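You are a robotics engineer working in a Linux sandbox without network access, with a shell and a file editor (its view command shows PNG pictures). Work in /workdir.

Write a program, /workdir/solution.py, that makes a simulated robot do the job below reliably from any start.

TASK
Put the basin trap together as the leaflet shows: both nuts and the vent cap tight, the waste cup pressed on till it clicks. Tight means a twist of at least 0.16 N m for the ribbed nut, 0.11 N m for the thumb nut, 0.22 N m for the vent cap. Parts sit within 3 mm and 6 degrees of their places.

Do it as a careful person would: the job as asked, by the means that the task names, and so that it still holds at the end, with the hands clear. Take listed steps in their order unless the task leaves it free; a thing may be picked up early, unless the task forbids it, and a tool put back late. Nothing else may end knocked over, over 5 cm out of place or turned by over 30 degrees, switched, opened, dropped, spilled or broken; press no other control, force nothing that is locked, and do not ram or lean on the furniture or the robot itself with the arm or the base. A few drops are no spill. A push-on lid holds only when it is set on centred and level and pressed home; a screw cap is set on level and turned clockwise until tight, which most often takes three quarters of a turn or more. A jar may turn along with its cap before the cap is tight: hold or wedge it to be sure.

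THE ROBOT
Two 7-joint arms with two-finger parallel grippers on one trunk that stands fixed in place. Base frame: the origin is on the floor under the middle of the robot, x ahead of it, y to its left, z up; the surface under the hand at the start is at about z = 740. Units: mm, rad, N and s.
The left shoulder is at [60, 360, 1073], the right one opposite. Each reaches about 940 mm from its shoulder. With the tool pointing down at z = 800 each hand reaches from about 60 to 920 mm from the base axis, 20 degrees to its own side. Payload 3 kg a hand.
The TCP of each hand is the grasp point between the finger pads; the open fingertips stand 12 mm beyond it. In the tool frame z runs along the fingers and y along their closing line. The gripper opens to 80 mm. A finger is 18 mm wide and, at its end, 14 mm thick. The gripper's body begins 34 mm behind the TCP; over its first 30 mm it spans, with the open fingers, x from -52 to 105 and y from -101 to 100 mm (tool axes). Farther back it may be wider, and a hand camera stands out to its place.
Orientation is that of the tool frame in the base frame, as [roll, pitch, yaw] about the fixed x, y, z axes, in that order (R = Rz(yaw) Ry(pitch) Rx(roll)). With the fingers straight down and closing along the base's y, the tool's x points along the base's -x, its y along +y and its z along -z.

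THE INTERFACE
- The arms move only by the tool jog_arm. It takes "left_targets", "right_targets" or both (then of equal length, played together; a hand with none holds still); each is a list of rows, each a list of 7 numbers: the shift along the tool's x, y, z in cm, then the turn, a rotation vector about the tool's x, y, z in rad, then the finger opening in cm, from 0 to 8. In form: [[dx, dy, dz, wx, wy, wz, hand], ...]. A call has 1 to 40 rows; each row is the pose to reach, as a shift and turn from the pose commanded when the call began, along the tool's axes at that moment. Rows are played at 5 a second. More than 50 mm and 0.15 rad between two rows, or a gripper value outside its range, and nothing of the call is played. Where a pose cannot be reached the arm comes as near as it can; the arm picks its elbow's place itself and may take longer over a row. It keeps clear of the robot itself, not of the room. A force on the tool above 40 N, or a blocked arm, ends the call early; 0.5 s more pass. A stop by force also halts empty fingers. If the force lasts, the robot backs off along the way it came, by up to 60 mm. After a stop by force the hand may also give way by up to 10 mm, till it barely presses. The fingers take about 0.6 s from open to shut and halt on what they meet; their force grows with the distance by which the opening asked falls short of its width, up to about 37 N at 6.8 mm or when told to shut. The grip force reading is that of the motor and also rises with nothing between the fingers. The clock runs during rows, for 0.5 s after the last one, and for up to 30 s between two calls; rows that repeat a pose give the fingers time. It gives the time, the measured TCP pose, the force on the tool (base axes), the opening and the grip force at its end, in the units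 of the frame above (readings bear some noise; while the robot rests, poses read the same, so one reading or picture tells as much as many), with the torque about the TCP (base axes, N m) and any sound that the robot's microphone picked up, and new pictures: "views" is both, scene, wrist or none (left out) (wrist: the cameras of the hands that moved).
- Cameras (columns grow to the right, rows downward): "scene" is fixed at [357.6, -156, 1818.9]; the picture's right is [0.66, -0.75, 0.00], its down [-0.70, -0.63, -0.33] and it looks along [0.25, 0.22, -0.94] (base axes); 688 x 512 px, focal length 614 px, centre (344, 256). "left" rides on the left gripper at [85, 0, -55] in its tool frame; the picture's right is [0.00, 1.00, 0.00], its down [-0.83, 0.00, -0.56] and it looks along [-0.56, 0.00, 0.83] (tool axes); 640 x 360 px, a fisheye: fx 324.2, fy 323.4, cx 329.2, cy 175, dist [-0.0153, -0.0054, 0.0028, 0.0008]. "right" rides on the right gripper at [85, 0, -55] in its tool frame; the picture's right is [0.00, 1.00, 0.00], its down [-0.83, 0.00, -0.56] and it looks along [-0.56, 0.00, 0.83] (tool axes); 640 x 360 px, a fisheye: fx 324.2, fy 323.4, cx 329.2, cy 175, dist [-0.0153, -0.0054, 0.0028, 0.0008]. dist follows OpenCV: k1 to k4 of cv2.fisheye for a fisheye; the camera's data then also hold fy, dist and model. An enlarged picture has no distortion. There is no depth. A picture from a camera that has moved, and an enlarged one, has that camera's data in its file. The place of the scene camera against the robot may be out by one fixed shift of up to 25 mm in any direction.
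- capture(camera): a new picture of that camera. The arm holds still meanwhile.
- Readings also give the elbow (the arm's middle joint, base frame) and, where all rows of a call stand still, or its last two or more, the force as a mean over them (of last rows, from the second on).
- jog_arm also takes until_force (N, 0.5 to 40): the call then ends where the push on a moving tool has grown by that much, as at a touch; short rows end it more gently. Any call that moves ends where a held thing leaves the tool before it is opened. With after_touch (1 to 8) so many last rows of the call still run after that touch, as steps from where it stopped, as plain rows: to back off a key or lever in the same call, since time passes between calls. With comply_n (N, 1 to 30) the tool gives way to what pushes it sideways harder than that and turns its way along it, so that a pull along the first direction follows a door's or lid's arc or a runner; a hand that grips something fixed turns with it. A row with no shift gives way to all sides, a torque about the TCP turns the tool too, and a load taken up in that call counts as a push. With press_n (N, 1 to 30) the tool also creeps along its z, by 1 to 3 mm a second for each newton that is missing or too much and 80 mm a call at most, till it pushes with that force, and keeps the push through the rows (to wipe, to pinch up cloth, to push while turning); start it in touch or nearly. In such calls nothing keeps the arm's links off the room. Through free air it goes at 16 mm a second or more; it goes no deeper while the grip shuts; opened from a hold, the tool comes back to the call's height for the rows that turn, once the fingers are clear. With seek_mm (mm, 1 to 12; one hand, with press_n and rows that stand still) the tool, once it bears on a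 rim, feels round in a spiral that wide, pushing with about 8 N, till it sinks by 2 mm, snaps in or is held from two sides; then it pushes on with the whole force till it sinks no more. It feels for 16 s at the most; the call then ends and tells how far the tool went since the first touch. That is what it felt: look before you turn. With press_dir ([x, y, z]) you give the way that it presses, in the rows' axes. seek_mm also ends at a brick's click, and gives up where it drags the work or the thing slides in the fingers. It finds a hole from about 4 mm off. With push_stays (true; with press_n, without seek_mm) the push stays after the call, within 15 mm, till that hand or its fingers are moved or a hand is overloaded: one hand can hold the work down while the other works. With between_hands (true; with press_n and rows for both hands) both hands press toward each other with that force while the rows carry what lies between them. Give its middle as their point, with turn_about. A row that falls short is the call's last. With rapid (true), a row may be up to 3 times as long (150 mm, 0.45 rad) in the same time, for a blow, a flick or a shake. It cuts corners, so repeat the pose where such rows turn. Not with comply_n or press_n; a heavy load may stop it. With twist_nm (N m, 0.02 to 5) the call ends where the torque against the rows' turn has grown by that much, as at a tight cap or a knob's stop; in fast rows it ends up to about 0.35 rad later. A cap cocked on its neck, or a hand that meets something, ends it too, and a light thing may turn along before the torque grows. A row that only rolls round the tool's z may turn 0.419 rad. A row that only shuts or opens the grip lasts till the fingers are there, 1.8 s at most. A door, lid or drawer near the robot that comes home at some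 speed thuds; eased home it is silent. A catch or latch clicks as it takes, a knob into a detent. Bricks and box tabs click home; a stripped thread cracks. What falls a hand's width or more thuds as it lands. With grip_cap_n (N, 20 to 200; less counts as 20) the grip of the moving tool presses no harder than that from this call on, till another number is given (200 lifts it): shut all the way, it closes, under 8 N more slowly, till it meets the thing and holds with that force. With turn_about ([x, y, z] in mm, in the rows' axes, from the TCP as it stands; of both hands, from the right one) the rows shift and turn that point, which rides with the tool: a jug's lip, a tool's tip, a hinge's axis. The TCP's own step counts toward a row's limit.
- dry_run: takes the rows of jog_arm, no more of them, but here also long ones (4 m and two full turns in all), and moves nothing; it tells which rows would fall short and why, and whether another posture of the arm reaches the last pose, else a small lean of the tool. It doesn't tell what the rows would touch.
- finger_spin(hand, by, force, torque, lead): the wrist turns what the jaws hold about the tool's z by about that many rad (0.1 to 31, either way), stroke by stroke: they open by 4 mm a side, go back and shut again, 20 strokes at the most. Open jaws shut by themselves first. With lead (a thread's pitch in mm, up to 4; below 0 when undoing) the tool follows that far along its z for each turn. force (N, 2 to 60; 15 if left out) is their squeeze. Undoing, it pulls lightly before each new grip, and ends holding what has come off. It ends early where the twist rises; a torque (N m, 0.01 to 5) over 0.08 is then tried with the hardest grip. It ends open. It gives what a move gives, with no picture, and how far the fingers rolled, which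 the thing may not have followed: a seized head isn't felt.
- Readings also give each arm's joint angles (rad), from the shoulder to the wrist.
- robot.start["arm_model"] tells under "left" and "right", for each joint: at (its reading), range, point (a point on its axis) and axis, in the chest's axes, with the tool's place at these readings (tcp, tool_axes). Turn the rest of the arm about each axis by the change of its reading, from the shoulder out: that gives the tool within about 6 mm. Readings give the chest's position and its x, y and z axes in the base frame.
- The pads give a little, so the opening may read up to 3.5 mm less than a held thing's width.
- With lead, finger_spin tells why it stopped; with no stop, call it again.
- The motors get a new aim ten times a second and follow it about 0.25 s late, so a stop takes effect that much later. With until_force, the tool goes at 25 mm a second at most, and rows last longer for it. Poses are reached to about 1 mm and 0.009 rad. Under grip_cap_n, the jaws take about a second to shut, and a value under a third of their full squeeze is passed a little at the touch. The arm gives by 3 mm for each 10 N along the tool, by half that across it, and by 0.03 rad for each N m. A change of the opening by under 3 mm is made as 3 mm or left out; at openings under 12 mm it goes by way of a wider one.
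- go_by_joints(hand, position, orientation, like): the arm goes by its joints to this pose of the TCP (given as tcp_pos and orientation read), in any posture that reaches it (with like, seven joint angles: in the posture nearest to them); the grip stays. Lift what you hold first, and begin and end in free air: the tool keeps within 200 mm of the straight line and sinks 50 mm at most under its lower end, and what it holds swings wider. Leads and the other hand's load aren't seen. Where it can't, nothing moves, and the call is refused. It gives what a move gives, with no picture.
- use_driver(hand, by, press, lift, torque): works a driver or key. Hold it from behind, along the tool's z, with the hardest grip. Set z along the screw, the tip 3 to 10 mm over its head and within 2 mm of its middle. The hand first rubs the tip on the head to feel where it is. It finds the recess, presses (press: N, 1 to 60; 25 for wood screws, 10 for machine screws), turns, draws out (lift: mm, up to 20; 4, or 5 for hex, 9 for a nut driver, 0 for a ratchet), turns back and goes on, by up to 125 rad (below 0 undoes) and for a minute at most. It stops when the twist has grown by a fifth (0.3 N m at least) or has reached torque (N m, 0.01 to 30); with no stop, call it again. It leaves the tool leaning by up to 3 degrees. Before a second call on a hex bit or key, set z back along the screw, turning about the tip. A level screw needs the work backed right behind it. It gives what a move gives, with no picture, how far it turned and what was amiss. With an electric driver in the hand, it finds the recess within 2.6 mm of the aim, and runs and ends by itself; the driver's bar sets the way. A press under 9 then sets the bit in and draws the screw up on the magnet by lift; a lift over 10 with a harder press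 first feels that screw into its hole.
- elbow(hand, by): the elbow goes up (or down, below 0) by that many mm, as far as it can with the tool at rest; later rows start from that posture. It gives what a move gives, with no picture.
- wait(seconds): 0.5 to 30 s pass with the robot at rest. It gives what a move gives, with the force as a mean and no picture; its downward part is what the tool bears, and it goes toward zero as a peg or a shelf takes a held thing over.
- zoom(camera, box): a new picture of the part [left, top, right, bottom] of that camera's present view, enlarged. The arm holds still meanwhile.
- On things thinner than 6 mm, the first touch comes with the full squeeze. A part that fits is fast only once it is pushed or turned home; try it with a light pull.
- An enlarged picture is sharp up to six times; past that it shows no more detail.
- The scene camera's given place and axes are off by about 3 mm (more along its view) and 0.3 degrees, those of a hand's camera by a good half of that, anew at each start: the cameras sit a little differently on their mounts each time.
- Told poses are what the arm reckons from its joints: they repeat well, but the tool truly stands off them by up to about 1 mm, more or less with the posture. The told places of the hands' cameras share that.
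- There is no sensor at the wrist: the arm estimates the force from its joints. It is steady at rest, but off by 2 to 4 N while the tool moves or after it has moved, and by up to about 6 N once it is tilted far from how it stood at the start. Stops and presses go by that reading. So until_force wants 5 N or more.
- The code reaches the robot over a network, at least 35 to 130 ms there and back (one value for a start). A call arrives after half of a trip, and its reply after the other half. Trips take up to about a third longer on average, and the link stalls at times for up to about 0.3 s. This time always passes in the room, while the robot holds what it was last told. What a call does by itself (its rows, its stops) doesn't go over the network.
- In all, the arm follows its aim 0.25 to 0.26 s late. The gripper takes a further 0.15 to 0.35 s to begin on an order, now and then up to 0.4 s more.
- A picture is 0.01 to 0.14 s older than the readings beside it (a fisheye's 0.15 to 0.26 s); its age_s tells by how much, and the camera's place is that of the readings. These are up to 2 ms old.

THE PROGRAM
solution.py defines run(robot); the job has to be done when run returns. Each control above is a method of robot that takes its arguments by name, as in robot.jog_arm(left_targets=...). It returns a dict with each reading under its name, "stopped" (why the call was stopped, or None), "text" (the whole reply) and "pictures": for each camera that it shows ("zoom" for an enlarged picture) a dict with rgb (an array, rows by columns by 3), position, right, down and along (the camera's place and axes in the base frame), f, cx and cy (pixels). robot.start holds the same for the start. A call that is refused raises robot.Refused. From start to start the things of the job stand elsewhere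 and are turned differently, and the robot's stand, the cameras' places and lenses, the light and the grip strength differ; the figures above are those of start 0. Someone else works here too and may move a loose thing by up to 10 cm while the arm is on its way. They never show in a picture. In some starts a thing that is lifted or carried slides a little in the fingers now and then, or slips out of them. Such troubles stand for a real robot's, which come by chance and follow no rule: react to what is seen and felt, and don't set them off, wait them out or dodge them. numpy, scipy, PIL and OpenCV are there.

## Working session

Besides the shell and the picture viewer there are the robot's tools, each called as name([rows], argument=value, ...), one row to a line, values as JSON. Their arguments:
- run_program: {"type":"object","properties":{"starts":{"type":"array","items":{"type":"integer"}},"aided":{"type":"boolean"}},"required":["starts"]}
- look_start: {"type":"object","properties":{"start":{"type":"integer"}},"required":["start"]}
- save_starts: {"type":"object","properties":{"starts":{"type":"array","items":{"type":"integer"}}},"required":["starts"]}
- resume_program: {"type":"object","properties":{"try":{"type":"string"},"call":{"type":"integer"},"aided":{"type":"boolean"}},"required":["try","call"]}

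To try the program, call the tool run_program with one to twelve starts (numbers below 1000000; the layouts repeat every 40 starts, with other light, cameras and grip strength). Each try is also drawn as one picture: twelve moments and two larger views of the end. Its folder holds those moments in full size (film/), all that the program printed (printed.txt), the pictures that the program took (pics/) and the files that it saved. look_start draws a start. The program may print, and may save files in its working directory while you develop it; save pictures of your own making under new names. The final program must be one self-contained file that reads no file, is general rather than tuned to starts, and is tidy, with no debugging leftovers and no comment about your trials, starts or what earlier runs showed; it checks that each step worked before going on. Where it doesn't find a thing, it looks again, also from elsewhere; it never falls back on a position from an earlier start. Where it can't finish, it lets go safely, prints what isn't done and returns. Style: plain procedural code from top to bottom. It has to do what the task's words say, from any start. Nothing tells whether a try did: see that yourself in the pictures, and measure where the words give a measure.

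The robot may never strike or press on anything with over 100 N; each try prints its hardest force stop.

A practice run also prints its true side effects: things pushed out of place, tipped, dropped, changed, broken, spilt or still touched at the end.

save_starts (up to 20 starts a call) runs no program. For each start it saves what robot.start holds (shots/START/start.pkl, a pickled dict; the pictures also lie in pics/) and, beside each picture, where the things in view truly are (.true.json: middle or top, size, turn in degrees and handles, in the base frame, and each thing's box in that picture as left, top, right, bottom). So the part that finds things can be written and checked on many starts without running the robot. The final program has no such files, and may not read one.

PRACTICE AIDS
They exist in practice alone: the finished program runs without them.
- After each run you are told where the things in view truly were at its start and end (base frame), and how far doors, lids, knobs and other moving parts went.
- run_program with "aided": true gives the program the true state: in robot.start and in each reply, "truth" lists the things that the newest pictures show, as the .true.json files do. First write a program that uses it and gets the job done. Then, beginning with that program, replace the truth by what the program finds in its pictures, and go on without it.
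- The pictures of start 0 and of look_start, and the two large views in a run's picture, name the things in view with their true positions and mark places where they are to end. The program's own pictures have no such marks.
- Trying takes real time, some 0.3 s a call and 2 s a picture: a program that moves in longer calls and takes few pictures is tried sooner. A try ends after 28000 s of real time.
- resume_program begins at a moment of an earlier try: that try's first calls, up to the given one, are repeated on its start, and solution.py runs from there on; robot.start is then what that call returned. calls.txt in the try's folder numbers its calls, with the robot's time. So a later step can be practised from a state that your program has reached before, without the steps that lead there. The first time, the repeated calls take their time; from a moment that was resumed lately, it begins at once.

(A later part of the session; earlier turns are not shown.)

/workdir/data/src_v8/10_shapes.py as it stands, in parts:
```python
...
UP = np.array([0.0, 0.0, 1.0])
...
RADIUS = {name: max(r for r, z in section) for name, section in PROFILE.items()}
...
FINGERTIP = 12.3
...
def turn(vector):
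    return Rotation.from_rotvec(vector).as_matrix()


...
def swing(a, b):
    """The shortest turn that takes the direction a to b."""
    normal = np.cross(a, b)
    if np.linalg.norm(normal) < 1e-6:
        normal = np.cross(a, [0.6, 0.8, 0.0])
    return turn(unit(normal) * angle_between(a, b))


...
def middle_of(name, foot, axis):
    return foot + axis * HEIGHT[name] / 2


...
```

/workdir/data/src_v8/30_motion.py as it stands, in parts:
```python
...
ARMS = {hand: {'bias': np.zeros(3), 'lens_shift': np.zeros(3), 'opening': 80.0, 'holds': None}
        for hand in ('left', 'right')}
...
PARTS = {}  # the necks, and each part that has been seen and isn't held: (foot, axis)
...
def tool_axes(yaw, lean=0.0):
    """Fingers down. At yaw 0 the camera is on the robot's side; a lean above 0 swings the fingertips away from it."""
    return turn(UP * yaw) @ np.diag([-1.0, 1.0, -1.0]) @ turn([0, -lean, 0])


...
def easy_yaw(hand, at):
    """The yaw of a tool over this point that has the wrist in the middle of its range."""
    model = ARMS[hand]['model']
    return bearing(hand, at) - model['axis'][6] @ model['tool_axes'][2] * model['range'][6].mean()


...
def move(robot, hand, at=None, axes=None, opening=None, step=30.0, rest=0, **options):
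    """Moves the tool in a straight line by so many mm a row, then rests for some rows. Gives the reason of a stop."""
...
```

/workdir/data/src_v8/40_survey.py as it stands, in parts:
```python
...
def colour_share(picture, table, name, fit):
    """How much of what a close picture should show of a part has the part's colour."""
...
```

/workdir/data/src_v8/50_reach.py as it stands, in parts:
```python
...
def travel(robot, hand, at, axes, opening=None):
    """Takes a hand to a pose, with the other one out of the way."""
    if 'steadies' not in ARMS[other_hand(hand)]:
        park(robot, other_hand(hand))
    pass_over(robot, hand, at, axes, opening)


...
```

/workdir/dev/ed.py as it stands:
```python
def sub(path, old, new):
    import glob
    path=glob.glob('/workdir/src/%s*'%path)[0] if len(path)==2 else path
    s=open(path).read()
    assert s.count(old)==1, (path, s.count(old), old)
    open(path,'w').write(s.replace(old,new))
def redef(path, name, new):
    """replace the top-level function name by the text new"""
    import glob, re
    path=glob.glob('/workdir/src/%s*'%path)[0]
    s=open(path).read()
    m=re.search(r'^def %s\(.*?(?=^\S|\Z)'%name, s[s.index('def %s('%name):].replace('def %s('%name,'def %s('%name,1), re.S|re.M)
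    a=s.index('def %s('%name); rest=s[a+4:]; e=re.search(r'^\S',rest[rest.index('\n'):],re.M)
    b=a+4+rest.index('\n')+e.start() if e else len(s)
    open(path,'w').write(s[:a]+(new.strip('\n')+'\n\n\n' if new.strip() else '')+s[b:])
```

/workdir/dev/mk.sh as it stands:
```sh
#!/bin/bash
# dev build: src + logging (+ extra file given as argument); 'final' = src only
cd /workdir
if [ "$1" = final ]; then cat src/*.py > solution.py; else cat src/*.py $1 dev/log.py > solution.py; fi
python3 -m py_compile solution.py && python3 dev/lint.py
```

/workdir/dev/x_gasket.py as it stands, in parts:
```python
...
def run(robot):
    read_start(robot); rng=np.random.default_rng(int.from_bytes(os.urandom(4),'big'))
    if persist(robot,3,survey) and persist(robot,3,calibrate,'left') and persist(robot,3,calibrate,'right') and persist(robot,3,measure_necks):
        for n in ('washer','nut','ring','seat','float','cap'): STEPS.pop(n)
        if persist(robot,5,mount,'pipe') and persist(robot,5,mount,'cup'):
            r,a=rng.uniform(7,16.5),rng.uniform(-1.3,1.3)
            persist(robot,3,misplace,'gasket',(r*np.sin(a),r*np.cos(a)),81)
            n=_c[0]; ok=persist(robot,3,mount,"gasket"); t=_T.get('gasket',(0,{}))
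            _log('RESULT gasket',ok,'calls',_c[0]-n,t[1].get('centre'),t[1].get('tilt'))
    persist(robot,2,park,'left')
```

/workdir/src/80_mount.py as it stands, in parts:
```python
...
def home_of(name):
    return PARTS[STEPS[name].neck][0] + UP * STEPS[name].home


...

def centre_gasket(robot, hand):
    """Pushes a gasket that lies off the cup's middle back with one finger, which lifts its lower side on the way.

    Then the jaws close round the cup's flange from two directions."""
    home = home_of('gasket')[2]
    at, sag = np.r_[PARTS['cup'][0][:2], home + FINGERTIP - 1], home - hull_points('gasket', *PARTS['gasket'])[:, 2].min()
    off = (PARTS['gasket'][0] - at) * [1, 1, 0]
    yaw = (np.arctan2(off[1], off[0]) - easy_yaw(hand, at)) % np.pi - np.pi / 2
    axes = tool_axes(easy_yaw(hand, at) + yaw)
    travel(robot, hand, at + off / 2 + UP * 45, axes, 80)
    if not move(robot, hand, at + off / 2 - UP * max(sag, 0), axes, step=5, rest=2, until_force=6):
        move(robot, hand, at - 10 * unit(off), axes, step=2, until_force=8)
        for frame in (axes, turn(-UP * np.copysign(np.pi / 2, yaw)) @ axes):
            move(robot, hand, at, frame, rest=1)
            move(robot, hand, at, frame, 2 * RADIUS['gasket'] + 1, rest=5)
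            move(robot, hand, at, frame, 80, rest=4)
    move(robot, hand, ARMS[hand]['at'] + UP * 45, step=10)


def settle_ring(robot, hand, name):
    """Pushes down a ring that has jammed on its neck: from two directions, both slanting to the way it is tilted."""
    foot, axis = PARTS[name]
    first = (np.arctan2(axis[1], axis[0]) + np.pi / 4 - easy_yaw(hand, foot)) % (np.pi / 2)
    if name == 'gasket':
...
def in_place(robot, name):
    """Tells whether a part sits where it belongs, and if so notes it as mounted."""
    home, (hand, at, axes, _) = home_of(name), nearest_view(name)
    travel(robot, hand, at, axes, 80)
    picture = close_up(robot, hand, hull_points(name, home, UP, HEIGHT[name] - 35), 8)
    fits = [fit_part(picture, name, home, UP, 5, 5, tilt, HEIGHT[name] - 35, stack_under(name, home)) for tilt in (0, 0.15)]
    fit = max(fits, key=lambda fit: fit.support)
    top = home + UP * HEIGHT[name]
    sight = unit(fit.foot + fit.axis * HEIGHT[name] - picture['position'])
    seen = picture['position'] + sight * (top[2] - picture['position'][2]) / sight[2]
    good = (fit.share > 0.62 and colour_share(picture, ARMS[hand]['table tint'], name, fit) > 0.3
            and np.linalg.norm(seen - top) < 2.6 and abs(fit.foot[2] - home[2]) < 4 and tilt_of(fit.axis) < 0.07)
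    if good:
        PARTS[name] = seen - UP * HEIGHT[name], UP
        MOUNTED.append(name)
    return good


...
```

```bash
cd /workdir; cp -r src data/src_v9a; python3 - <<'E'
import sys; sys.path.insert(0,'dev')
from ed import *
redef('80','centre_gasket','''
def centre_gasket(robot, hand):
    """Takes a gasket that lies askew on the cup lightly by its outside and sets it level in the middle.

    Then the jaws close round the cup's flange from two directions."""
    foot, axis = PARTS['gasket']
    at = np.r_[PARTS['cup'][0][:2], home_of('gasket')[2] + FINGERTIP]
    yaw = (np.arctan2(axis[1], axis[0]) - easy_yaw(hand, at) + np.pi / 2) % np.pi - np.pi / 2
    axes = tool_axes(easy_yaw(hand, at) + yaw)
    grip, tilted = np.r_[foot[:2], max(foot[2], at[2] - FINGERTIP)] + axis * (FINGERTIP + 2), swing(UP, axis) @ axes
    travel(robot, hand, grip + UP * 45, tilted, 80)
    if not move(robot, hand, grip, tilted, step=5, rest=2, until_force=6):
        move(robot, hand, grip, tilted, 2 * RADIUS['gasket'] - 4, rest=6, grip_cap_n=20)
        if not move(robot, hand, np.r_[foot[:2], at[2] + 11], axes, step=3, until_force=8):
            move(robot, hand, at + UP * 11, axes, step=4, rest=2)
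            move(robot, hand, at + UP * 2, axes, step=2, until_force=6)
        move(robot, hand, opening=80, rest=5)
        for frame in (axes, turn(-UP * np.copysign(np.pi / 2, yaw)) @ axes):
            move(robot, hand, at - UP * 2, frame, step=5, rest=1)
            move(robot, hand, at - UP * 2, frame, 2 * RADIUS['gasket'] + 1, rest=5)
            move(robot, hand, at - UP * 2, frame, 80, rest=4)
    move(robot, hand, ARMS[hand]['at'] + UP * 45, step=10)
''')
sub('80',"good = (fit.share > 0.62 and colour_share(picture, ARMS[hand]['table tint'], name, fit) > 0.3","good = (fit.share > 0.62 and fit.support > 0 and colour_share(picture, ARMS[hand]['table tint'], name, fit) > 0.3")
E
sed -i 's/rng.uniform(7,16.5)/rng.uniform(9,16.5)/' dev/x_gasket.py
dev/mk.sh dev/x_gasket.py; cat src/50_reach.py | sed -n '/^def travel/,/^def [a-su-z]/p' | head -60
```

```text
unused: []
longest line 143
def travel(robot, hand, at, axes, opening=None):
    """Takes a hand to a pose, with the other one out of the way."""
    if 'steadies' not in ARMS[other_hand(hand)]:
        park(robot, other_hand(hand))
    pass_over(robot, hand, at, axes, opening)


def pass_over(robot, hand, at, axes, opening=None):
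```

run_program(starts=[100,101,104,102,106,647,649,658], aided=true)

```text
start 100: the program ran to its end; ended at 322 s after 137 calls; force stops 0; side effects: none; picture: runs/062_start100/film.png
truly, at the start (base frame, mm): inlet pipe middle [602.0, 58.0, 782.0], turned 36.0 degrees; blue washer middle [787.0, 182.0, 761.0], turned -93.0 degrees; red ring middle [799.0, 421.0, 759.0], turned -93.0 degrees; valve seat middle [588.0, -212.0, 752.0], turned 22.0 degrees; valve float middle [544.0, -391.0, 756.0], turned -34.0 degrees; black gasket middle [791.0, 259.0, 760.0], turned -93.0 degrees; strainer middle [795.0, 344.0, 762.0], turned -93.0 degrees; drain cover middle [741.0, -307.0, 751.0], turned 49.0 degrees; ribbed nut middle [531.0, 38.0, 753.0], turned -19.0 degrees; vent cap middle [582.0, -81.0, 761.0], turned -71.0 degrees; waste cup middle [612.0, 279.0, 774.0], turned -29.0 degrees; thumb nut middle [720.0, -227.0, 746.0], turned 153.0 degrees; ribbed board middle [793.0, 299.0, 748.0], turned -93.0 degrees
truly, at the end (base frame, mm): inlet pipe middle [741.0, 16.0, 877.0], turned 35.0 degrees; blue washer middle [787.0, 182.0, 761.0], turned -93.0 degrees; red ring middle [799.0, 421.0, 759.0], turned -93.0 degrees; valve seat middle [588.0, -212.0, 752.0], turned 22.0 degrees; valve float middle [544.0, -391.0, 756.0], turned -34.0 degrees; black gasket middle [740.0, 16.0, 943.0], turned -115.0 degrees; strainer middle [795.0, 344.0, 762.0], turned -93.0 degrees; drain cover middle [741.0, -307.0, 751.0], turned 49.0 degrees; ribbed nut middle [531.0, 38.0, 753.0], turned -19.0 degrees; vent cap middle [582.0, -81.0, 761.0], turned -71.0 degrees; waste cup middle [741.0, 16.0, 934.0], turned -48.0 degrees; thumb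 nut middle [720.0, -227.0, 746.0], turned 153.0 degrees

start 101: the program ran to its end; ended at 314 s after 136 calls; force stops 0; side effects: none; picture: runs/062_start101/film.png
truly, at the start (base frame, mm): inlet pipe middle [535.0, -134.0, 782.0], turned -79.0 degrees; blue washer middle [762.0, 33.0, 761.0], turned -86.0 degrees; red ring middle [747.0, 272.0, 759.0], turned -86.0 degrees; valve seat middle [697.0, -255.0, 752.0], turned -53.0 degrees; valve float middle [586.0, -307.0, 756.0], turned -43.0 degrees; black gasket middle [757.0, 110.0, 760.0], turned -86.0 degrees; strainer middle [752.0, 195.0, 762.0], turned -86.0 degrees; drain cover middle [438.0, -452.0, 751.0], turned -141.0 degrees; ribbed nut middle [523.0, 298.0, 753.0], turned -14.0 degrees; vent cap middle [514.0, -229.0, 761.0], turned -41.0 degrees; waste cup middle [579.0, 44.0, 774.0], turned 169.0 degrees; thumb nut middle [437.0, -173.0, 746.0], turned -166.0 degrees; ribbed board middle [754.0, 150.0, 748.0], turned -86.0 degrees; leaflet middle [906.0, -255.0, 873.0], turned -81.0 degrees
truly, at the end (base frame, mm): inlet pipe middle [640.0, -86.0, 877.0], turned -27.0 degrees; blue washer middle [762.0, 33.0, 761.0], turned -86.0 degrees; red ring middle [747.0, 272.0, 759.0], turned -86.0 degrees; valve seat middle [697.0, -255.0, 752.0], turned -53.0 degrees; valve float middle [586.0, -307.0, 756.0], turned -43.0 degrees; black gasket middle [640.0, -85.0, 943.0], turned -98.0 degrees; strainer middle [752.0, 195.0, 762.0], turned -86.0 degrees; drain cover middle [438.0, -452.0, 751.0], turned -141.0 degrees; ribbed nut middle [523.0, 298.0, 753.0], turned -14.0 degrees; vent cap middle [514.0, -229.0, 761.0], turned -41.0 degrees; waste cup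 middle [640.0, -86.0, 934.0], turned 163.0 degrees; thumb nut middle [437.0, -173.0, 746.0], turned -166.0 degrees; leaflet middle [906.0, -255.0, 873.0], turned -81.0 degrees; ribbed board middle [754.0, 150.0, 748.0], turned -86.0 degrees

start 104: the program ran to its end; ended at 405 s after 170 calls; force stops 0; side effects: none; picture: runs/062_start104/film.png
truly, at the start (base frame, mm): inlet pipe middle [536.0, 319.0, 782.0], turned -24.0 degrees; blue washer middle [705.0, 293.0, 761.0], turned -98.0 degrees; red ring middle [737.0, 531.0, 759.0], turned -98.0 degrees; valve seat middle [510.0, 13.0, 752.0], turned -85.0 degrees; valve float middle [464.0, -68.0, 756.0], turned -133.0 degrees; black gasket middle [715.0, 371.0, 760.0], turned -98.0 degrees; strainer middle [727.0, 455.0, 762.0], turned -98.0 degrees; drain cover middle [511.0, -274.0, 751.0], turned 72.0 degrees; ribbed nut middle [447.0, 24.0, 753.0], turned -103.0 degrees; vent cap middle [717.0, -320.0, 761.0], turned -55.0 degrees; waste cup middle [503.0, 180.0, 774.0], turned -109.0 degrees; thumb nut middle [596.0, -219.0, 746.0], turned 36.0 degrees
truly, at the end (base frame, mm): inlet pipe middle [640.0, 115.0, 877.0], turned -50.0 degrees; blue washer middle [705.0, 293.0, 761.0], turned -98.0 degrees; red ring middle [737.0, 531.0, 759.0], turned -98.0 degrees; valve seat middle [510.0, 13.0, 752.0], turned -85.0 degrees; valve float middle [464.0, -68.0, 756.0], turned -133.0 degrees; black gasket middle [640.0, 115.0, 943.0], turned -106.0 degrees; strainer middle [727.0, 455.0, 762.0], turned -98.0 degrees; drain cover middle [511.0, -274.0, 751.0], turned 72.0 degrees; ribbed nut middle [447.0, 24.0, 753.0], turned -103.0 degrees; vent cap middle [717.0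, -320.0, 761.0], turned -55.0 degrees; waste cup middle [640.0, 115.0, 934.0], turned -119.0 degrees; thumb nut middle [596.0, -219.0, 746.0], turned 36.0 degrees
Trouble: the black gasket is not where it should be.

start 102: the program ran to its end; ended at 491 s after 195 calls; force stops 0; side effects: none; picture: runs/062_start102/film.png
truly, at the start (base frame, mm): inlet pipe middle [593.0, 44.0, 782.0], turned 128.0 degrees; blue washer middle [879.0, 157.0, 761.0], turned -63.0 degrees; red ring middle [771.0, 371.0, 759.0], turned -63.0 degrees; valve seat middle [645.0, 157.0, 752.0], turned 150.0 degrees; valve float middle [463.0, -74.0, 756.0], turned 45.0 degrees; black gasket middle [844.0, 227.0, 760.0], turned -63.0 degrees; strainer middle [805.0, 303.0, 762.0], turned -63.0 degrees; drain cover middle [565.0, -83.0, 751.0], turned -60.0 degrees; ribbed nut middle [517.0, 368.0, 753.0], turned 62.0 degrees; vent cap middle [615.0, -437.0, 761.0], turned 100.0 degrees; waste cup middle [641.0, 292.0, 774.0], turned 136.0 degrees; thumb nut middle [516.0, -238.0, 746.0], turned 7.0 degrees; leaflet middle [980.0, -179.0, 873.0], turned -73.0 degrees
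truly, at the end (base frame, mm): inlet pipe middle [690.0, 15.0, 877.0], turned 107.0 degrees; blue washer middle [879.0, 157.0, 761.0], turned -63.0 degrees; red ring middle [771.0, 371.0, 759.0], turned -63.0 degrees; valve seat middle [645.0, 157.0, 752.0], turned 150.0 degrees; valve float middle [463.0, -74.0, 756.0], turned 45.0 degrees; black gasket middle [706.0, 10.0, 943.0], turned 164.0 degrees; strainer middle [805.0, 303.0, 762.0], turned -63.0 degrees; drain cover middle [565.0, -83.0, 751.0], turned -60.0 degrees; ribbed nut middle [517.0, 368.0, 753.0], turned 62.0 degrees; vent cap middle [615.0, -437.0, 761.0], turned 100.0 degrees; waste cup middle [690.0, 15.0, 934.0], turned 103.0 degrees; thumb nut middle [516.0, -238.0, 746.0], turned 7.0 degrees; ribbed board middle [826.0, 262.0, 748.0], turned -63.0 degrees; leaflet middle [980.0, -179.0, 873.0], turned -73.0 degrees
Trouble: the black gasket is not where it should be.
Trouble: the black gasket is not where it should be.
Trouble: the black gasket is not where it should be.

start 106: the program ran to its end; ended at 308 s after 133 calls; force stops 0; side effects: none; picture: runs/062_start106/film.png
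truly, at the start (base frame, mm): inlet pipe middle [467.0, 90.0, 782.0], turned 91.0 degrees; blue washer middle [608.0, 80.0, 761.0], turned -90.0 degrees; red ring middle [609.0, 320.0, 759.0], turned -90.0 degrees; valve seat middle [690.0, -87.0, 752.0], turned 27.0 degrees; valve float middle [451.0, -4.0, 756.0], turned -12.0 degrees; black gasket middle [609.0, 158.0, 760.0], turned -90.0 degrees; strainer middle [609.0, 243.0, 762.0], turned -90.0 degrees; drain cover middle [682.0, -355.0, 751.0], turned -1.0 degrees; ribbed nut middle [450.0, 348.0, 753.0], turned 171.0 degrees; vent cap middle [420.0, -364.0, 761.0], turned 104.0 degrees; waste cup middle [715.0, 176.0, 774.0], turned -99.0 degrees; thumb nut middle [520.0, -237.0, 746.0], turned -59.0 degrees; ribbed board middle [609.0, 198.0, 748.0], turned -90.0 degrees
truly, at the end (base frame, mm): inlet pipe middle [590.0, -35.0, 877.0], turned 86.0 degrees; blue washer middle [608.0, 80.0, 761.0], turned -90.0 degrees; red ring middle [609.0, 320.0, 759.0], turned -90.0 degrees; valve seat middle [690.0, -87.0, 752.0], turned 27.0 degrees; valve float middle [451.0, -4.0, 756.0], turned -12.0 degrees; black gasket middle [591.0, -35.0, 943.0], turned -106.0 degrees; strainer middle [609.0, 243.0, 762.0], turned -90.0 degrees; drain cover middle [682.0, -355.0, 751.0], turned -1.0 degrees; ribbed nut middle [450.0, 348.0, 753.0], turned 171.0 degrees; vent cap middle [420.0, -364.0, 761.0], turned 104.0 degrees; waste cup middle [590.0, -35.0, 934.0], turned -121.0 degrees; thumb nut middle [520.0, -237.0, 746.0], turned -59.0 degrees

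start 647: the program ran to its end; ended at 438 s after 185 calls; force stops 0; side effects: none; picture: runs/062_start647/film.png
truly, at the start (base frame, mm): inlet pipe middle [584.0, 249.0, 782.0], turned -10.0 degrees; blue washer middle [555.0, -51.0, 761.0], turned -102.0 degrees; red ring middle [604.0, 184.0, 759.0], turned -102.0 degrees; valve seat middle [529.0, -399.0, 752.0], turned 51.0 degrees; valve float middle [466.0, -539.0, 756.0], turned 21.0 degrees; black gasket middle [571.0, 25.0, 760.0], turned -102.0 degrees; strainer middle [588.0, 108.0, 762.0], turned -102.0 degrees; drain cover middle [408.0, -382.0, 751.0], turned 51.0 degrees; ribbed nut middle [431.0, 12.0, 753.0], turned -4.0 degrees; vent cap middle [643.0, -345.0, 761.0], turned -33.0 degrees; waste cup middle [383.0, 123.0, 774.0], turned 1.0 degrees; thumb nut middle [362.0, -232.0, 746.0], turned -85.0 degrees; ribbed board middle [579.0, 64.0, 748.0], turned -102.0 degrees; leaflet middle [829.0, -328.0, 873.0], turned -99.0 degrees
truly, at the end (base frame, mm): inlet pipe middle [540.0, -185.0, 877.0], turned -52.0 degrees; blue washer middle [555.0, -51.0, 761.0], turned -102.0 degrees; red ring middle [604.0, 184.0, 759.0], turned -102.0 degrees; valve seat middle [529.0, -399.0, 752.0], turned 51.0 degrees; valve float middle [466.0, -539.0, 756.0], turned 21.0 degrees; black gasket middle [540.0, -185.0, 943.0], turned -132.0 degrees; strainer middle [588.0, 108.0, 762.0], turned -102.0 degrees; drain cover middle [408.0, -382.0, 751.0], turned 51.0 degrees; ribbed nut middle [431.0, 12.0, 753.0], turned -4.0 degrees; vent cap middle [643.0, -345.0, 761.0], turned -33.0 degrees; waste cup middle [540.0, -185.0, 934.0], turned -16.0 degrees; thumb nut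 middle [362.0, -232.0, 746.0], turned -85.0 degrees
Trouble: the black gasket is not where it should be.

start 649: the program ran to its end; ended at 355 s after 156 calls; force stops 0; side effects: none; picture: runs/062_start649/film.png
truly, at the start (base frame, mm): inlet pipe middle [671.0, -2.0, 782.0], turned -32.0 degrees; blue washer middle [583.0, 202.0, 761.0], turned -78.0 degrees; red ring middle [534.0, 436.0, 759.0], turned -78.0 degrees; valve seat middle [532.0, -196.0, 752.0], turned -150.0 degrees; valve float middle [402.0, -266.0, 756.0], turned -1.0 degrees; black gasket middle [567.0, 278.0, 760.0], turned -78.0 degrees; strainer middle [550.0, 361.0, 762.0], turned -78.0 degrees; drain cover middle [366.0, -85.0, 751.0], turned 127.0 degrees; ribbed nut middle [770.0, 145.0, 753.0], turned 158.0 degrees; vent cap middle [447.0, -402.0, 761.0], turned -129.0 degrees; waste cup middle [400.0, 152.0, 774.0], turned 175.0 degrees; thumb nut middle [588.0, -215.0, 746.0], turned -39.0 degrees; ribbed board middle [559.0, 317.0, 748.0], turned -78.0 degrees
truly, at the end (base frame, mm): inlet pipe middle [540.0, 15.0, 877.0], turned -56.0 degrees; blue washer middle [583.0, 202.0, 761.0], turned -78.0 degrees; red ring middle [534.0, 436.0, 759.0], turned -78.0 degrees; valve seat middle [532.0, -196.0, 752.0], turned -150.0 degrees; valve float middle [402.0, -266.0, 756.0], turned -1.0 degrees; black gasket middle [540.0, 15.0, 943.0], turned 105.0 degrees; strainer middle [550.0, 361.0, 762.0], turned -78.0 degrees; drain cover middle [366.0, -85.0, 751.0], turned 127.0 degrees; ribbed nut middle [770.0, 145.0, 753.0], turned 158.0 degrees; vent cap middle [447.0, -402.0, 761.0], turned -129.0 degrees; waste cup middle [540.0, 15.0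, 934.0], turned 170.0 degrees; thumb nut middle [588.0, -215.0, 746.0], turned -39.0 degrees; ribbed board middle [559.0, 317.0, 748.0], turned -78.0 degrees
Trouble: the black gasket slipped out of the fingers.

start 658: the program ran to its end; ended at 332 s after 141 calls; force stops 0; side effects: none; picture: runs/062_start658/film.png
truly, at the start (base frame, mm): inlet pipe middle [671.0, 218.0, 782.0], turned 87.0 degrees; blue washer middle [799.0, 238.0, 761.0], turned -97.0 degrees; red ring middle [830.0, 476.0, 759.0], turned -97.0 degrees; valve seat middle [780.0, -330.0, 752.0], turned -177.0 degrees; valve float middle [814.0, -140.0, 756.0], turned 96.0 degrees; black gasket middle [809.0, 316.0, 760.0], turned -97.0 degrees; strainer middle [820.0, 400.0, 762.0], turned -97.0 degrees; drain cover middle [676.0, -15.0, 751.0], turned -148.0 degrees; ribbed nut middle [554.0, -3.0, 753.0], turned 164.0 degrees; vent cap middle [697.0, -207.0, 761.0], turned -58.0 degrees; waste cup middle [937.0, 240.0, 774.0], turned 176.0 degrees; thumb nut middle [621.0, 221.0, 746.0], turned 55.0 degrees
truly, at the end (base frame, mm): inlet pipe middle [790.0, 114.0, 877.0], turned 82.0 degrees; blue washer middle [799.0, 238.0, 761.0], turned -97.0 degrees; red ring middle [831.0, 476.0, 759.0], turned -97.0 degrees; valve seat middle [780.0, -330.0, 752.0], turned -177.0 degrees; valve float middle [814.0, -140.0, 756.0], turned 96.0 degrees; black gasket middle [790.0, 114.0, 943.0], turned -111.0 degrees; strainer middle [820.0, 400.0, 762.0], turned -97.0 degrees; drain cover middle [676.0, -15.0, 751.0], turned -148.0 degrees; ribbed nut middle [554.0, -3.0, 753.0], turned 164.0 degrees; vent cap middle [697.0, -207.0, 761.0], turned -58.0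 degrees; waste cup middle [790.0, 114.0, 934.0], turned -88.0 degrees; thumb nut middle [621.0, 221.0, 746.0], turned 55.0 degrees
```

```bash
cd /workdir; for s in 102 104 647; do echo "== $s"; sed -n '/DROPPED/,$p' runs/062_start$s/log.txt | grep -E "DROPPED|-> \(arr|centre_gasket|FIT.*in_place|RESULT|TROUBLE|TOUCH" | sed 's/centre_gasket<settle_ring/cg/; s/d(tool).*share/share/' | cut -c1-150; done; for s in 100 101 106 649 658; do echo "== $s";  sed -n '/DROPPED/,$p' runs/062_start$s/log.txt | grep -E "DROPPED|-> \(arr|RESULT|TROUBLE" | cut -c1-150; done
```

```text
== 102
[107 t251] DROPPED gasket (np.float64(-7.384480732270535), np.float64(8.704966593450637))
[109 t253]   -> (array([701.88,   8.35, 940.67]), array([ 0.33, -0.22,  0.92]))
[111 t266] cg  l [677.8  21.6 988.2] w 79.8 F [-1.4  1.2  0.9] {'until_force': 6} ['left hand out of reach, approached as far as the arm can: row 4 (r
[112 t267] cg  l [676.5  22.1 996.7] w 79.8 F [-0.9  0.9  0. ]  ['left hand out of reach, approached as far as the arm can: row 2 (row 2: the arm is s
[115 t275] press_down<settle_ring  l [690.4  15.7 960.8] w 43.8 F [-0.7  0.2  2.6] {'until_force': 6} ['TOUCH']
[119 t286] press_down<settle_ring  l [689.9  14.5 960.9] w 43.8 F [-0.4 -0.7  0.8] {'until_force': 6} ['TOUCH']
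[122 t291]   FIT 34 in_place gasket [689.34  15.06 933.6 ] share 0.66 sup 0 col 0.20  true [703.0, 7.0, 943.0] tilt 23
[122 t291]   FIT 35 in_place gasket [689.18  15.35 933.76] share 0.62 sup -1 col 0.21  true [703.0, 7.0, 943.0] tilt 23
[125 t295]   -> (array([701.98,   8.25, 940.44]), array([ 0.32, -0.21,  0.92]))
[135 t324] !! TROUBLE in mount the black gasket is not where it should be
[139 t338]   -> (array([705.32,  10.61, 939.94]), array([ 0.37, -0.11,  0.92]))
[141 t349] cg  l [685.3  23.5 986.9] w 79.8 F [-0.9  1.1 -1.4] {'until_force': 6} ['left hand out of reach, approached as far as the arm can: row 4 (r
[142 t350] cg  l [684.   24.  995.3] w 79.8 F [-0.4  0.5 -1.2]  ['left hand out of reach, approached as far as the arm can: row 2 (row 2: the arm is s
[145 t361] press_down<settle_ring  l [690.1  14.9 961.6] w 43.1 F [-0.4 -0.1  0.5] {'until_force': 6} ['TOUCH']
[149 t371] press_down<settle_ring  l [690.4  15.6 961.6] w 43.1 F [0.9 0.1 0.7] {'until_force': 6} ['TOUCH']
[152 t375]   FIT 61 in_place gasket [690.69  14.21 933.62] share 0.66 sup 2 col 0.26  true [706.0, 10.0, 943.0] tilt 23
[152 t375]   FIT 62 in_place gasket [690.54  14.62 933.76] share 0.58 sup -5 col 0.26  true [706.0, 10.0, 943.0] tilt 23
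[155 t378]   -> (array([705.18,  10.92, 940.22]), array([ 0.37, -0.11,  0.92]))
[165 t408] !! TROUBLE in mount the black gasket is not where it should be
[169 t421]   -> (array([704.86,  10.53, 940.17]), array([ 0.36, -0.12,  0.92]))
[171 t433] cg  l [685.1  22.8 983.5] w 80.0 F [0.3 0.1 0. ] {'until_force': 6} ['left hand out of reach, approached as far as the arm can: row 4 (row 
[172 t434] cg  l [684.3  24.2 992. ] w 80.0 F [ 0.3  0.2 -0.6]  ['left hand out of reach, approached as far as the arm can: row 2 (row 2: the arm is s
[175 t445] press_down<settle_ring  l [690.1  14.8 961. ] w 44.3 F [-1.7  1.5 -0.1] {'until_force': 6} ['TOUCH']
[179 t455] press_down<settle_ring  l [689.9  16.2 961.2] w 44.2 F [-0.6  1.1 -0.1] {'until_force': 6} ['TOUCH']
[182 t459]   FIT 88 in_place gasket [690.37  14.65 933.71] share 0.63 sup -3 col 0.24  true [706.0, 10.0, 943.0] tilt 23
[182 t459]   FIT 89 in_place gasket [690.19  14.92 933.83] share 0.59 sup -6 col 0.22  true [706.0, 10.0, 943.0] tilt 23
[185 t462]   -> (array([704.72,  10.78, 939.93]), array([ 0.37, -0.11,  0.92]))
[195 t491] !! TROUBLE in mount the black gasket is not where it should be
[195 t491] RESULT gasket False calls 88 [706.0, 10.0, 943.0] 23
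== 104
[106 t248] DROPPED gasket (np.float64(-10.57209470488526), np.float64(7.253048396870451))
[108 t250]   -> (array([653.34, 106.02, 940.6 ]), array([ 0.32, -0.21,  0.92]))
[110 t264] cg  l [657.8 102.6 954.1] w 79.8 F [0.1 0.5 0.3] {'until_force': 6} 
[111 t266] cg  l [658.  103.1 954.1] w 55.0 F [-0.4  1.3  1. ]  
[112 t268] cg  l [653.9 106.5 961.7] w 52.2 F [ 0.   0.5 -0.6] {'until_force': 8} ['stopped in row 4 (left hand): the held thing left the tool; the co
[113 t270] cg  l [654.  106.1 961.7] w 80.0 F [-0.5  0.7 -0.5]  
[114 t271] cg  l [641.7 113.5 949.5] w 80.0 F [ 0.  -0.7  1.3]  
[115 t274] cg  l [641.7 113.5 949.6] w 57.0 F [ 0.1 -0.5  1.2]  
[116 t276] cg  l [641.7 113.5 949.5] w 80.0 F [ 0.2 -0.6  1.2]  
[117 t279] cg  l [641.5 113.7 949. ] w 80.0 F [-0.6  1.5  1. ]  
[118 t281] cg  l [641.2 113.9 949.8] w 57.2 F [0.4 0.3 1.8]  
[119 t282] cg  l [641.2 113.7 949.9] w 80.0 F [-0.1  0.6  0.4]  
[120 t284] cg  l [641.2 113.8 994.8] w 80.0 F [-1.   0.  -0.9]  
[123 t292] press_down<settle_ring  l [642.3 113.7 958.7] w 45.0 F [0.  1.  0.6] {'until_force': 6} ['TOUCH']
[127 t302] press_down<settle_ring  l [641.6 112.7 961.2] w 45.0 F [0.  1.  1.6] {'until_force': 6} ['TOUCH']
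[130 t308]   FIT 34 in_place gasket [640.02 114.16 934.35] share 0.55 sup -8 col 0.20  true [654.0, 107.0, 943.0] tilt 22
[130 t308]   FIT 35 in_place gasket [640.05 113.65 933.9 ] share 0.59 sup -5 col 0.20  true [654.0, 107.0, 943.0] tilt 22
[133 t312]   -> (array([653.38, 106.79, 940.29]), array([ 0.34, -0.18,  0.93]))
[141 t333] !! TROUBLE in mount the black gasket is not where it should be
[144 t337]   -> (array([655.09, 109.76, 940.48]), array([ 0.37, -0.13,  0.92]))
[146 t351] cg  l [660.5 107.7 953.4] w 80.0 F [-0.5 -0.2  1.4] {'until_force': 6} 
[147 t353] cg  l [660.7 108.6 954. ] w 56.0 F [-0.7  0.4  1.1]  
[148 t354] cg  l [655.1 110.3 962.6] w 56.0 F [-1.3  0.5 -0.7] {'until_force': 8} 
[149 t356] cg  l [641.5 113.5 962.6] w 56.0 F [ 0.7  1.4 -0.8]  
[150 t358] cg  l [641.9 113.4 957.5] w 56.0 F [-0.1  0.1  0.6] {'until_force': 6} ['TOUCH']
[151 t360] cg  l [641.9 113.4 957.5] w 80.0 F [0.2 0.3 0.4]  
[152 t362] cg  l [641.  113.8 950.1] w 80.0 F [ 0.8 -0.2  0.9]  
[153 t364] cg  l [640.9 114.  949.1] w 57.0 F [0.  0.  0.9]  
[154 t366] cg  l [641.6 113.4 949.4] w 80.0 F [0.1 0.5 0.1]  
[155 t369] cg  l [641.6 113.7 949.6] w 80.0 F [ 0.1  0.8 -0.5]  
[156 t371] cg  l [640.9 113.5 949.2] w 57.0 F [-0.3  0.9 -0.2]  
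[157 t373] cg  l [641.5 114.2 949.9] w 80.0 F [-0.3  1.  -0.2]  
[158 t375] cg  l [641.4 114.  994.9] w 80.0 F [ 0.3  0.8 -1.3]  
[161 t383] press_down<settle_ring  l [641.9 114.1 958.6] w 45.0 F [-1.2  0.6  0.7] {'until_force': 6} ['TOUCH']
[165 t393] press_down<settle_ring  l [641.6 113.3 958.6] w 45.0 F [-1.6  1.6  2.1] {'until_force': 6} ['TOUCH']
[168 t397]   FIT 61 in_place gasket [640.91 113.79 939.88] share 0.97 sup 76 col 0.87  true [640.0, 115.0, 943.0] tilt 0
[168 t397]   FIT 62 in_place gasket [640.9  113.81 939.9 ] share 0.97 sup 76 col 0.87  true [640.0, 115.0, 943.0] tilt 0
[168 t397] RESULT gasket True calls 62 [640.0, 115.0, 943.0] 0
== 647
[116 t261] DROPPED gasket (np.float64(-5.891013951209406), np.float64(8.754901032549897))
[120 t273]   -> (array([ 533.79, -176.62,  942.28]), array([-0.14,  0.19,  0.97]))
[122 t286] cg  l [ 532.  -173.5  956.8] w 80.2 F [-0.3 -0.7  2.3] {'until_force': 6} 
[123 t288] cg  l [ 531.7 -173.7  956.9] w 55.9 F [-0.2 -0.9  2.7]  
[124 t289] cg  l [ 533.5 -176.   961.3] w 52.1 F [-0.4 -0.4  1.2] {'until_force': 8} ['stopped in row 3 (left hand): the held thing left the tool; the
[125 t291] cg  l [ 533.4 -176.2  961.1] w 80.2 F [-0.5 -0.3  1.2]  
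[126 t293] cg  l [ 539.4 -184.5  949.4] w 80.2 F [-0.7 -0.1  1.6]  
[127 t295] cg  l [ 539.4 -184.7  949.9] w 57.0 F [-0.7 -0.3  0.8]  
[128 t297] cg  l [ 540.2 -184.6  949.7] w 80.2 F [-0.7 -0.4  0.5]  
[129 t300] cg  l [ 540.1 -184.7  949.2] w 80.2 F [-2.3 -0.5 -0.3]  
[130 t302] cg  l [ 539.4 -184.6  950. ] w 64.6 F [-1.9  0.2 -0.5]  
[131 t303] cg  l [ 539.4 -184.6  950. ] w 79.8 F [-1.6  0.2 -0.6]  
[132 t305] cg  l [ 538.9 -185.   995.2] w 79.8 F [-1.   0.7 -0.8]  
[135 t312] press_down<settle_ring  l [ 540.  -185.2  959.6] w 44.8 F [0.4 0.7 1.7] {'until_force': 6} ['TOUCH']
[139 t323] press_down<settle_ring  l [ 539.5 -185.2  963.4] w 44.8 F [-0.5 -0.3  0.6] {'until_force': 6} ['TOUCH']
[142 t328]   FIT 36 in_place gasket [ 539.48 -185.84  933.42] share 0.54 sup -22 col 0.43  true [531.0, -177.0, 945.0] tilt 16
[142 t328]   FIT 37 in_place gasket [ 539.41 -185.38  935.36] share 0.57 sup -23 col 0.44  true [531.0, -177.0, 945.0] tilt 16
[145 t332]   -> (array([ 531.5 , -177.43,  941.9 ]), array([-0.2 ,  0.2 ,  0.96]))
[151 t355] take<mount  r [ 548.1 -194.4  980.5] w 22.8 F [-0.4 -1.3  4.4] {'until_force': 5} ['TOUCH']
[153 t358] !! TROUBLE in mount the black gasket is not where it should be
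[157 t370]   -> (array([ 531.5 , -177.02,  941.95]), array([-0.2 ,  0.2 ,  0.96]))
[159 t384] cg  l [ 528.7 -174.   956.5] w 79.8 F [-2.2 -1.1  1.7] {'until_force': 6} 
[160 t386] cg  l [ 528.5 -173.9  956.2] w 55.9 F [-1.4 -1.1  1.6]  
[161 t387] cg  l [ 531.  -176.8  962.8] w 55.9 F [-1.4 -0.6  0. ] {'until_force': 8} 
[162 t388] cg  l [ 539.7 -185.   962.3] w 55.9 F [-1.8  0.   1. ]  
[163 t390] cg  l [ 539.6 -185.1  955.1] w 55.9 F [-1.3 -0.9  3.1] {'until_force': 6} 
[164 t392] cg  l [ 539.5 -184.9  955. ] w 79.8 F [-0.7 -0.9  0.3]  
[165 t393] cg  l [ 539.7 -184.6  949. ] w 79.8 F [-1.6 -0.9  0.9]  
[166 t395] cg  l [ 539.7 -184.8  949.3] w 57.0 F [-1.4 -0.9  0.7]  
[167 t397] cg  l [ 539.7 -184.7  949.3] w 80.2 F [-1.7 -1.1  0.6]  
[168 t400] cg  l [ 540.4 -184.5  949.1] w 80.2 F [-0.7 -0.7  1. ]  
[169 t402] cg  l [ 540.  -184.2  950. ] w 57.0 F [-1.  -0.9  1.3]  
[170 t404] cg  l [ 540.  -184.2  950. ] w 80.2 F [-1.  -0.8  1.2]  
[171 t405] cg  l [ 539.9 -184.4  995. ] w 80.2 F [-0.4 -1.3  0.2]  
[175 t414] press_down<settle_ring  l [ 539.9 -185.4  959. ] w 43.3 F [-0.5  0.3  1.7] {'until_force': 6} ['TOUCH']
[179 t425] press_down<settle_ring  l [ 539.8 -184.6  958.8] w 43.3 F [-0.6  0.   0.4] {'until_force': 6} ['TOUCH']
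[182 t428]   FIT 63 in_place gasket [ 539.56 -184.87  940.07] share 0.99 sup 83 col 0.86  true [540.0, -185.0, 943.0] tilt 0
[182 t428]   FIT 64 in_place gasket [ 539.56 -184.91  940.02] share 0.98 sup 82 col 0.86  true [540.0, -185.0, 943.0] tilt 0
[182 t428] RESULT gasket True calls 66 [540.0, -185.0, 943.0] 0
== 100
[109 t250] DROPPED gasket (np.float64(-0.6300583839215069), np.float64(13.837944055792208))
[111 t254]   -> (array([737.27,  28.66, 940.81]), array([-0.09,  0.37,  0.93]))
[135 t313] RESULT gasket True calls 26 [740.0, 16.0, 943.0] 0
== 101
[108 t242] DROPPED gasket (np.float64(0.5077660719761293), np.float64(13.914652014493576))
[112 t255]   -> (array([650.16, -75.9 , 940.22]), array([0.28, 0.25, 0.93]))
[136 t314] RESULT gasket True calls 28 [640.0, -85.0, 943.0] 0
== 106
[105 t240] DROPPED gasket (np.float64(-11.793601020159969), np.float64(4.021973445064807))
[107 t242]   -> (array([596.15, -46.9 , 940.9 ]), array([ 0.17, -0.36,  0.92]))
[131 t300] RESULT gasket True calls 26 [591.0, -35.0, 943.0] 0
== 649
[127 t283] DROPPED gasket (np.float64(1.367629973560611), np.float64(10.900189107884131))
[129 t285]   -> (array([553.47,  18.74, 940.22]), array([0.35, 0.12, 0.93]))
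[154 t347] RESULT gasket True calls 27 [540.0, 15.0, 943.0] 180
== 658
[113 t259] DROPPED gasket (np.float64(-1.0899833844647948), np.float64(10.3399208605151))
[115 t263]   -> (array([783.5 , 128.14, 940.29]), array([-0.19,  0.32,  0.93]))
[139 t323] RESULT gasket True calls 26 [790.0, 114.0, 943.0] 0
```

```bash
cd /workdir; python3 - <<'E'
import sys; sys.path.insert(0,'dev')
from ed import *
redef('80','centre_gasket','''
def centre_gasket(robot, hand):
    """Takes a gasket that lies askew on the cup lightly by its outside and sets it in the middle.

    Then the jaws close round the cup's flange from two directions."""
    foot, axis = PARTS['gasket']
    at = np.r_[PARTS['cup'][0][:2], home_of('gasket')[2] + FINGERTIP + 1]
    yaw = (np.arctan2(axis[1], axis[0]) - easy_yaw(hand, at) + np.pi / 2) % np.pi - np.pi / 2
    grip, axes = np.r_[middle_of('gasket', foot, axis)[:2], at[2]], tool_axes(easy_yaw(hand, at) + yaw)
    travel(robot, hand, grip + UP * 45, axes, 80)
    if not move(robot, hand, grip, axes, step=5, rest=2, until_force=6):
        move(robot, hand, grip, axes, 2 * RADIUS['gasket'] - 4, rest=6, grip_cap_n=20)
        if not move(robot, hand, grip + UP * 18, axes, step=3, until_force=8):
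            move(robot, hand, at + UP * 18, axes, step=4, rest=2)
            move(robot, hand, at + UP, axes, step=2, until_force=6)
        move(robot, hand, opening=80, rest=5)
        for frame in (axes, turn(-UP * np.copysign(np.pi / 2, yaw)) @ axes):
            move(robot, hand, at - UP * 3, frame, step=5, rest=1)
            move(robot, hand, at - UP * 3, frame, 2 * RADIUS['gasket'] + 1, rest=7)
            move(robot, hand, at - UP * 3, frame, 80, rest=4)
    move(robot, hand, ARMS[hand]['at'] + UP * 45, step=10)
''')
E
dev/mk.sh dev/x_gasket.py
```

```text
unused: []
longest line 143
```

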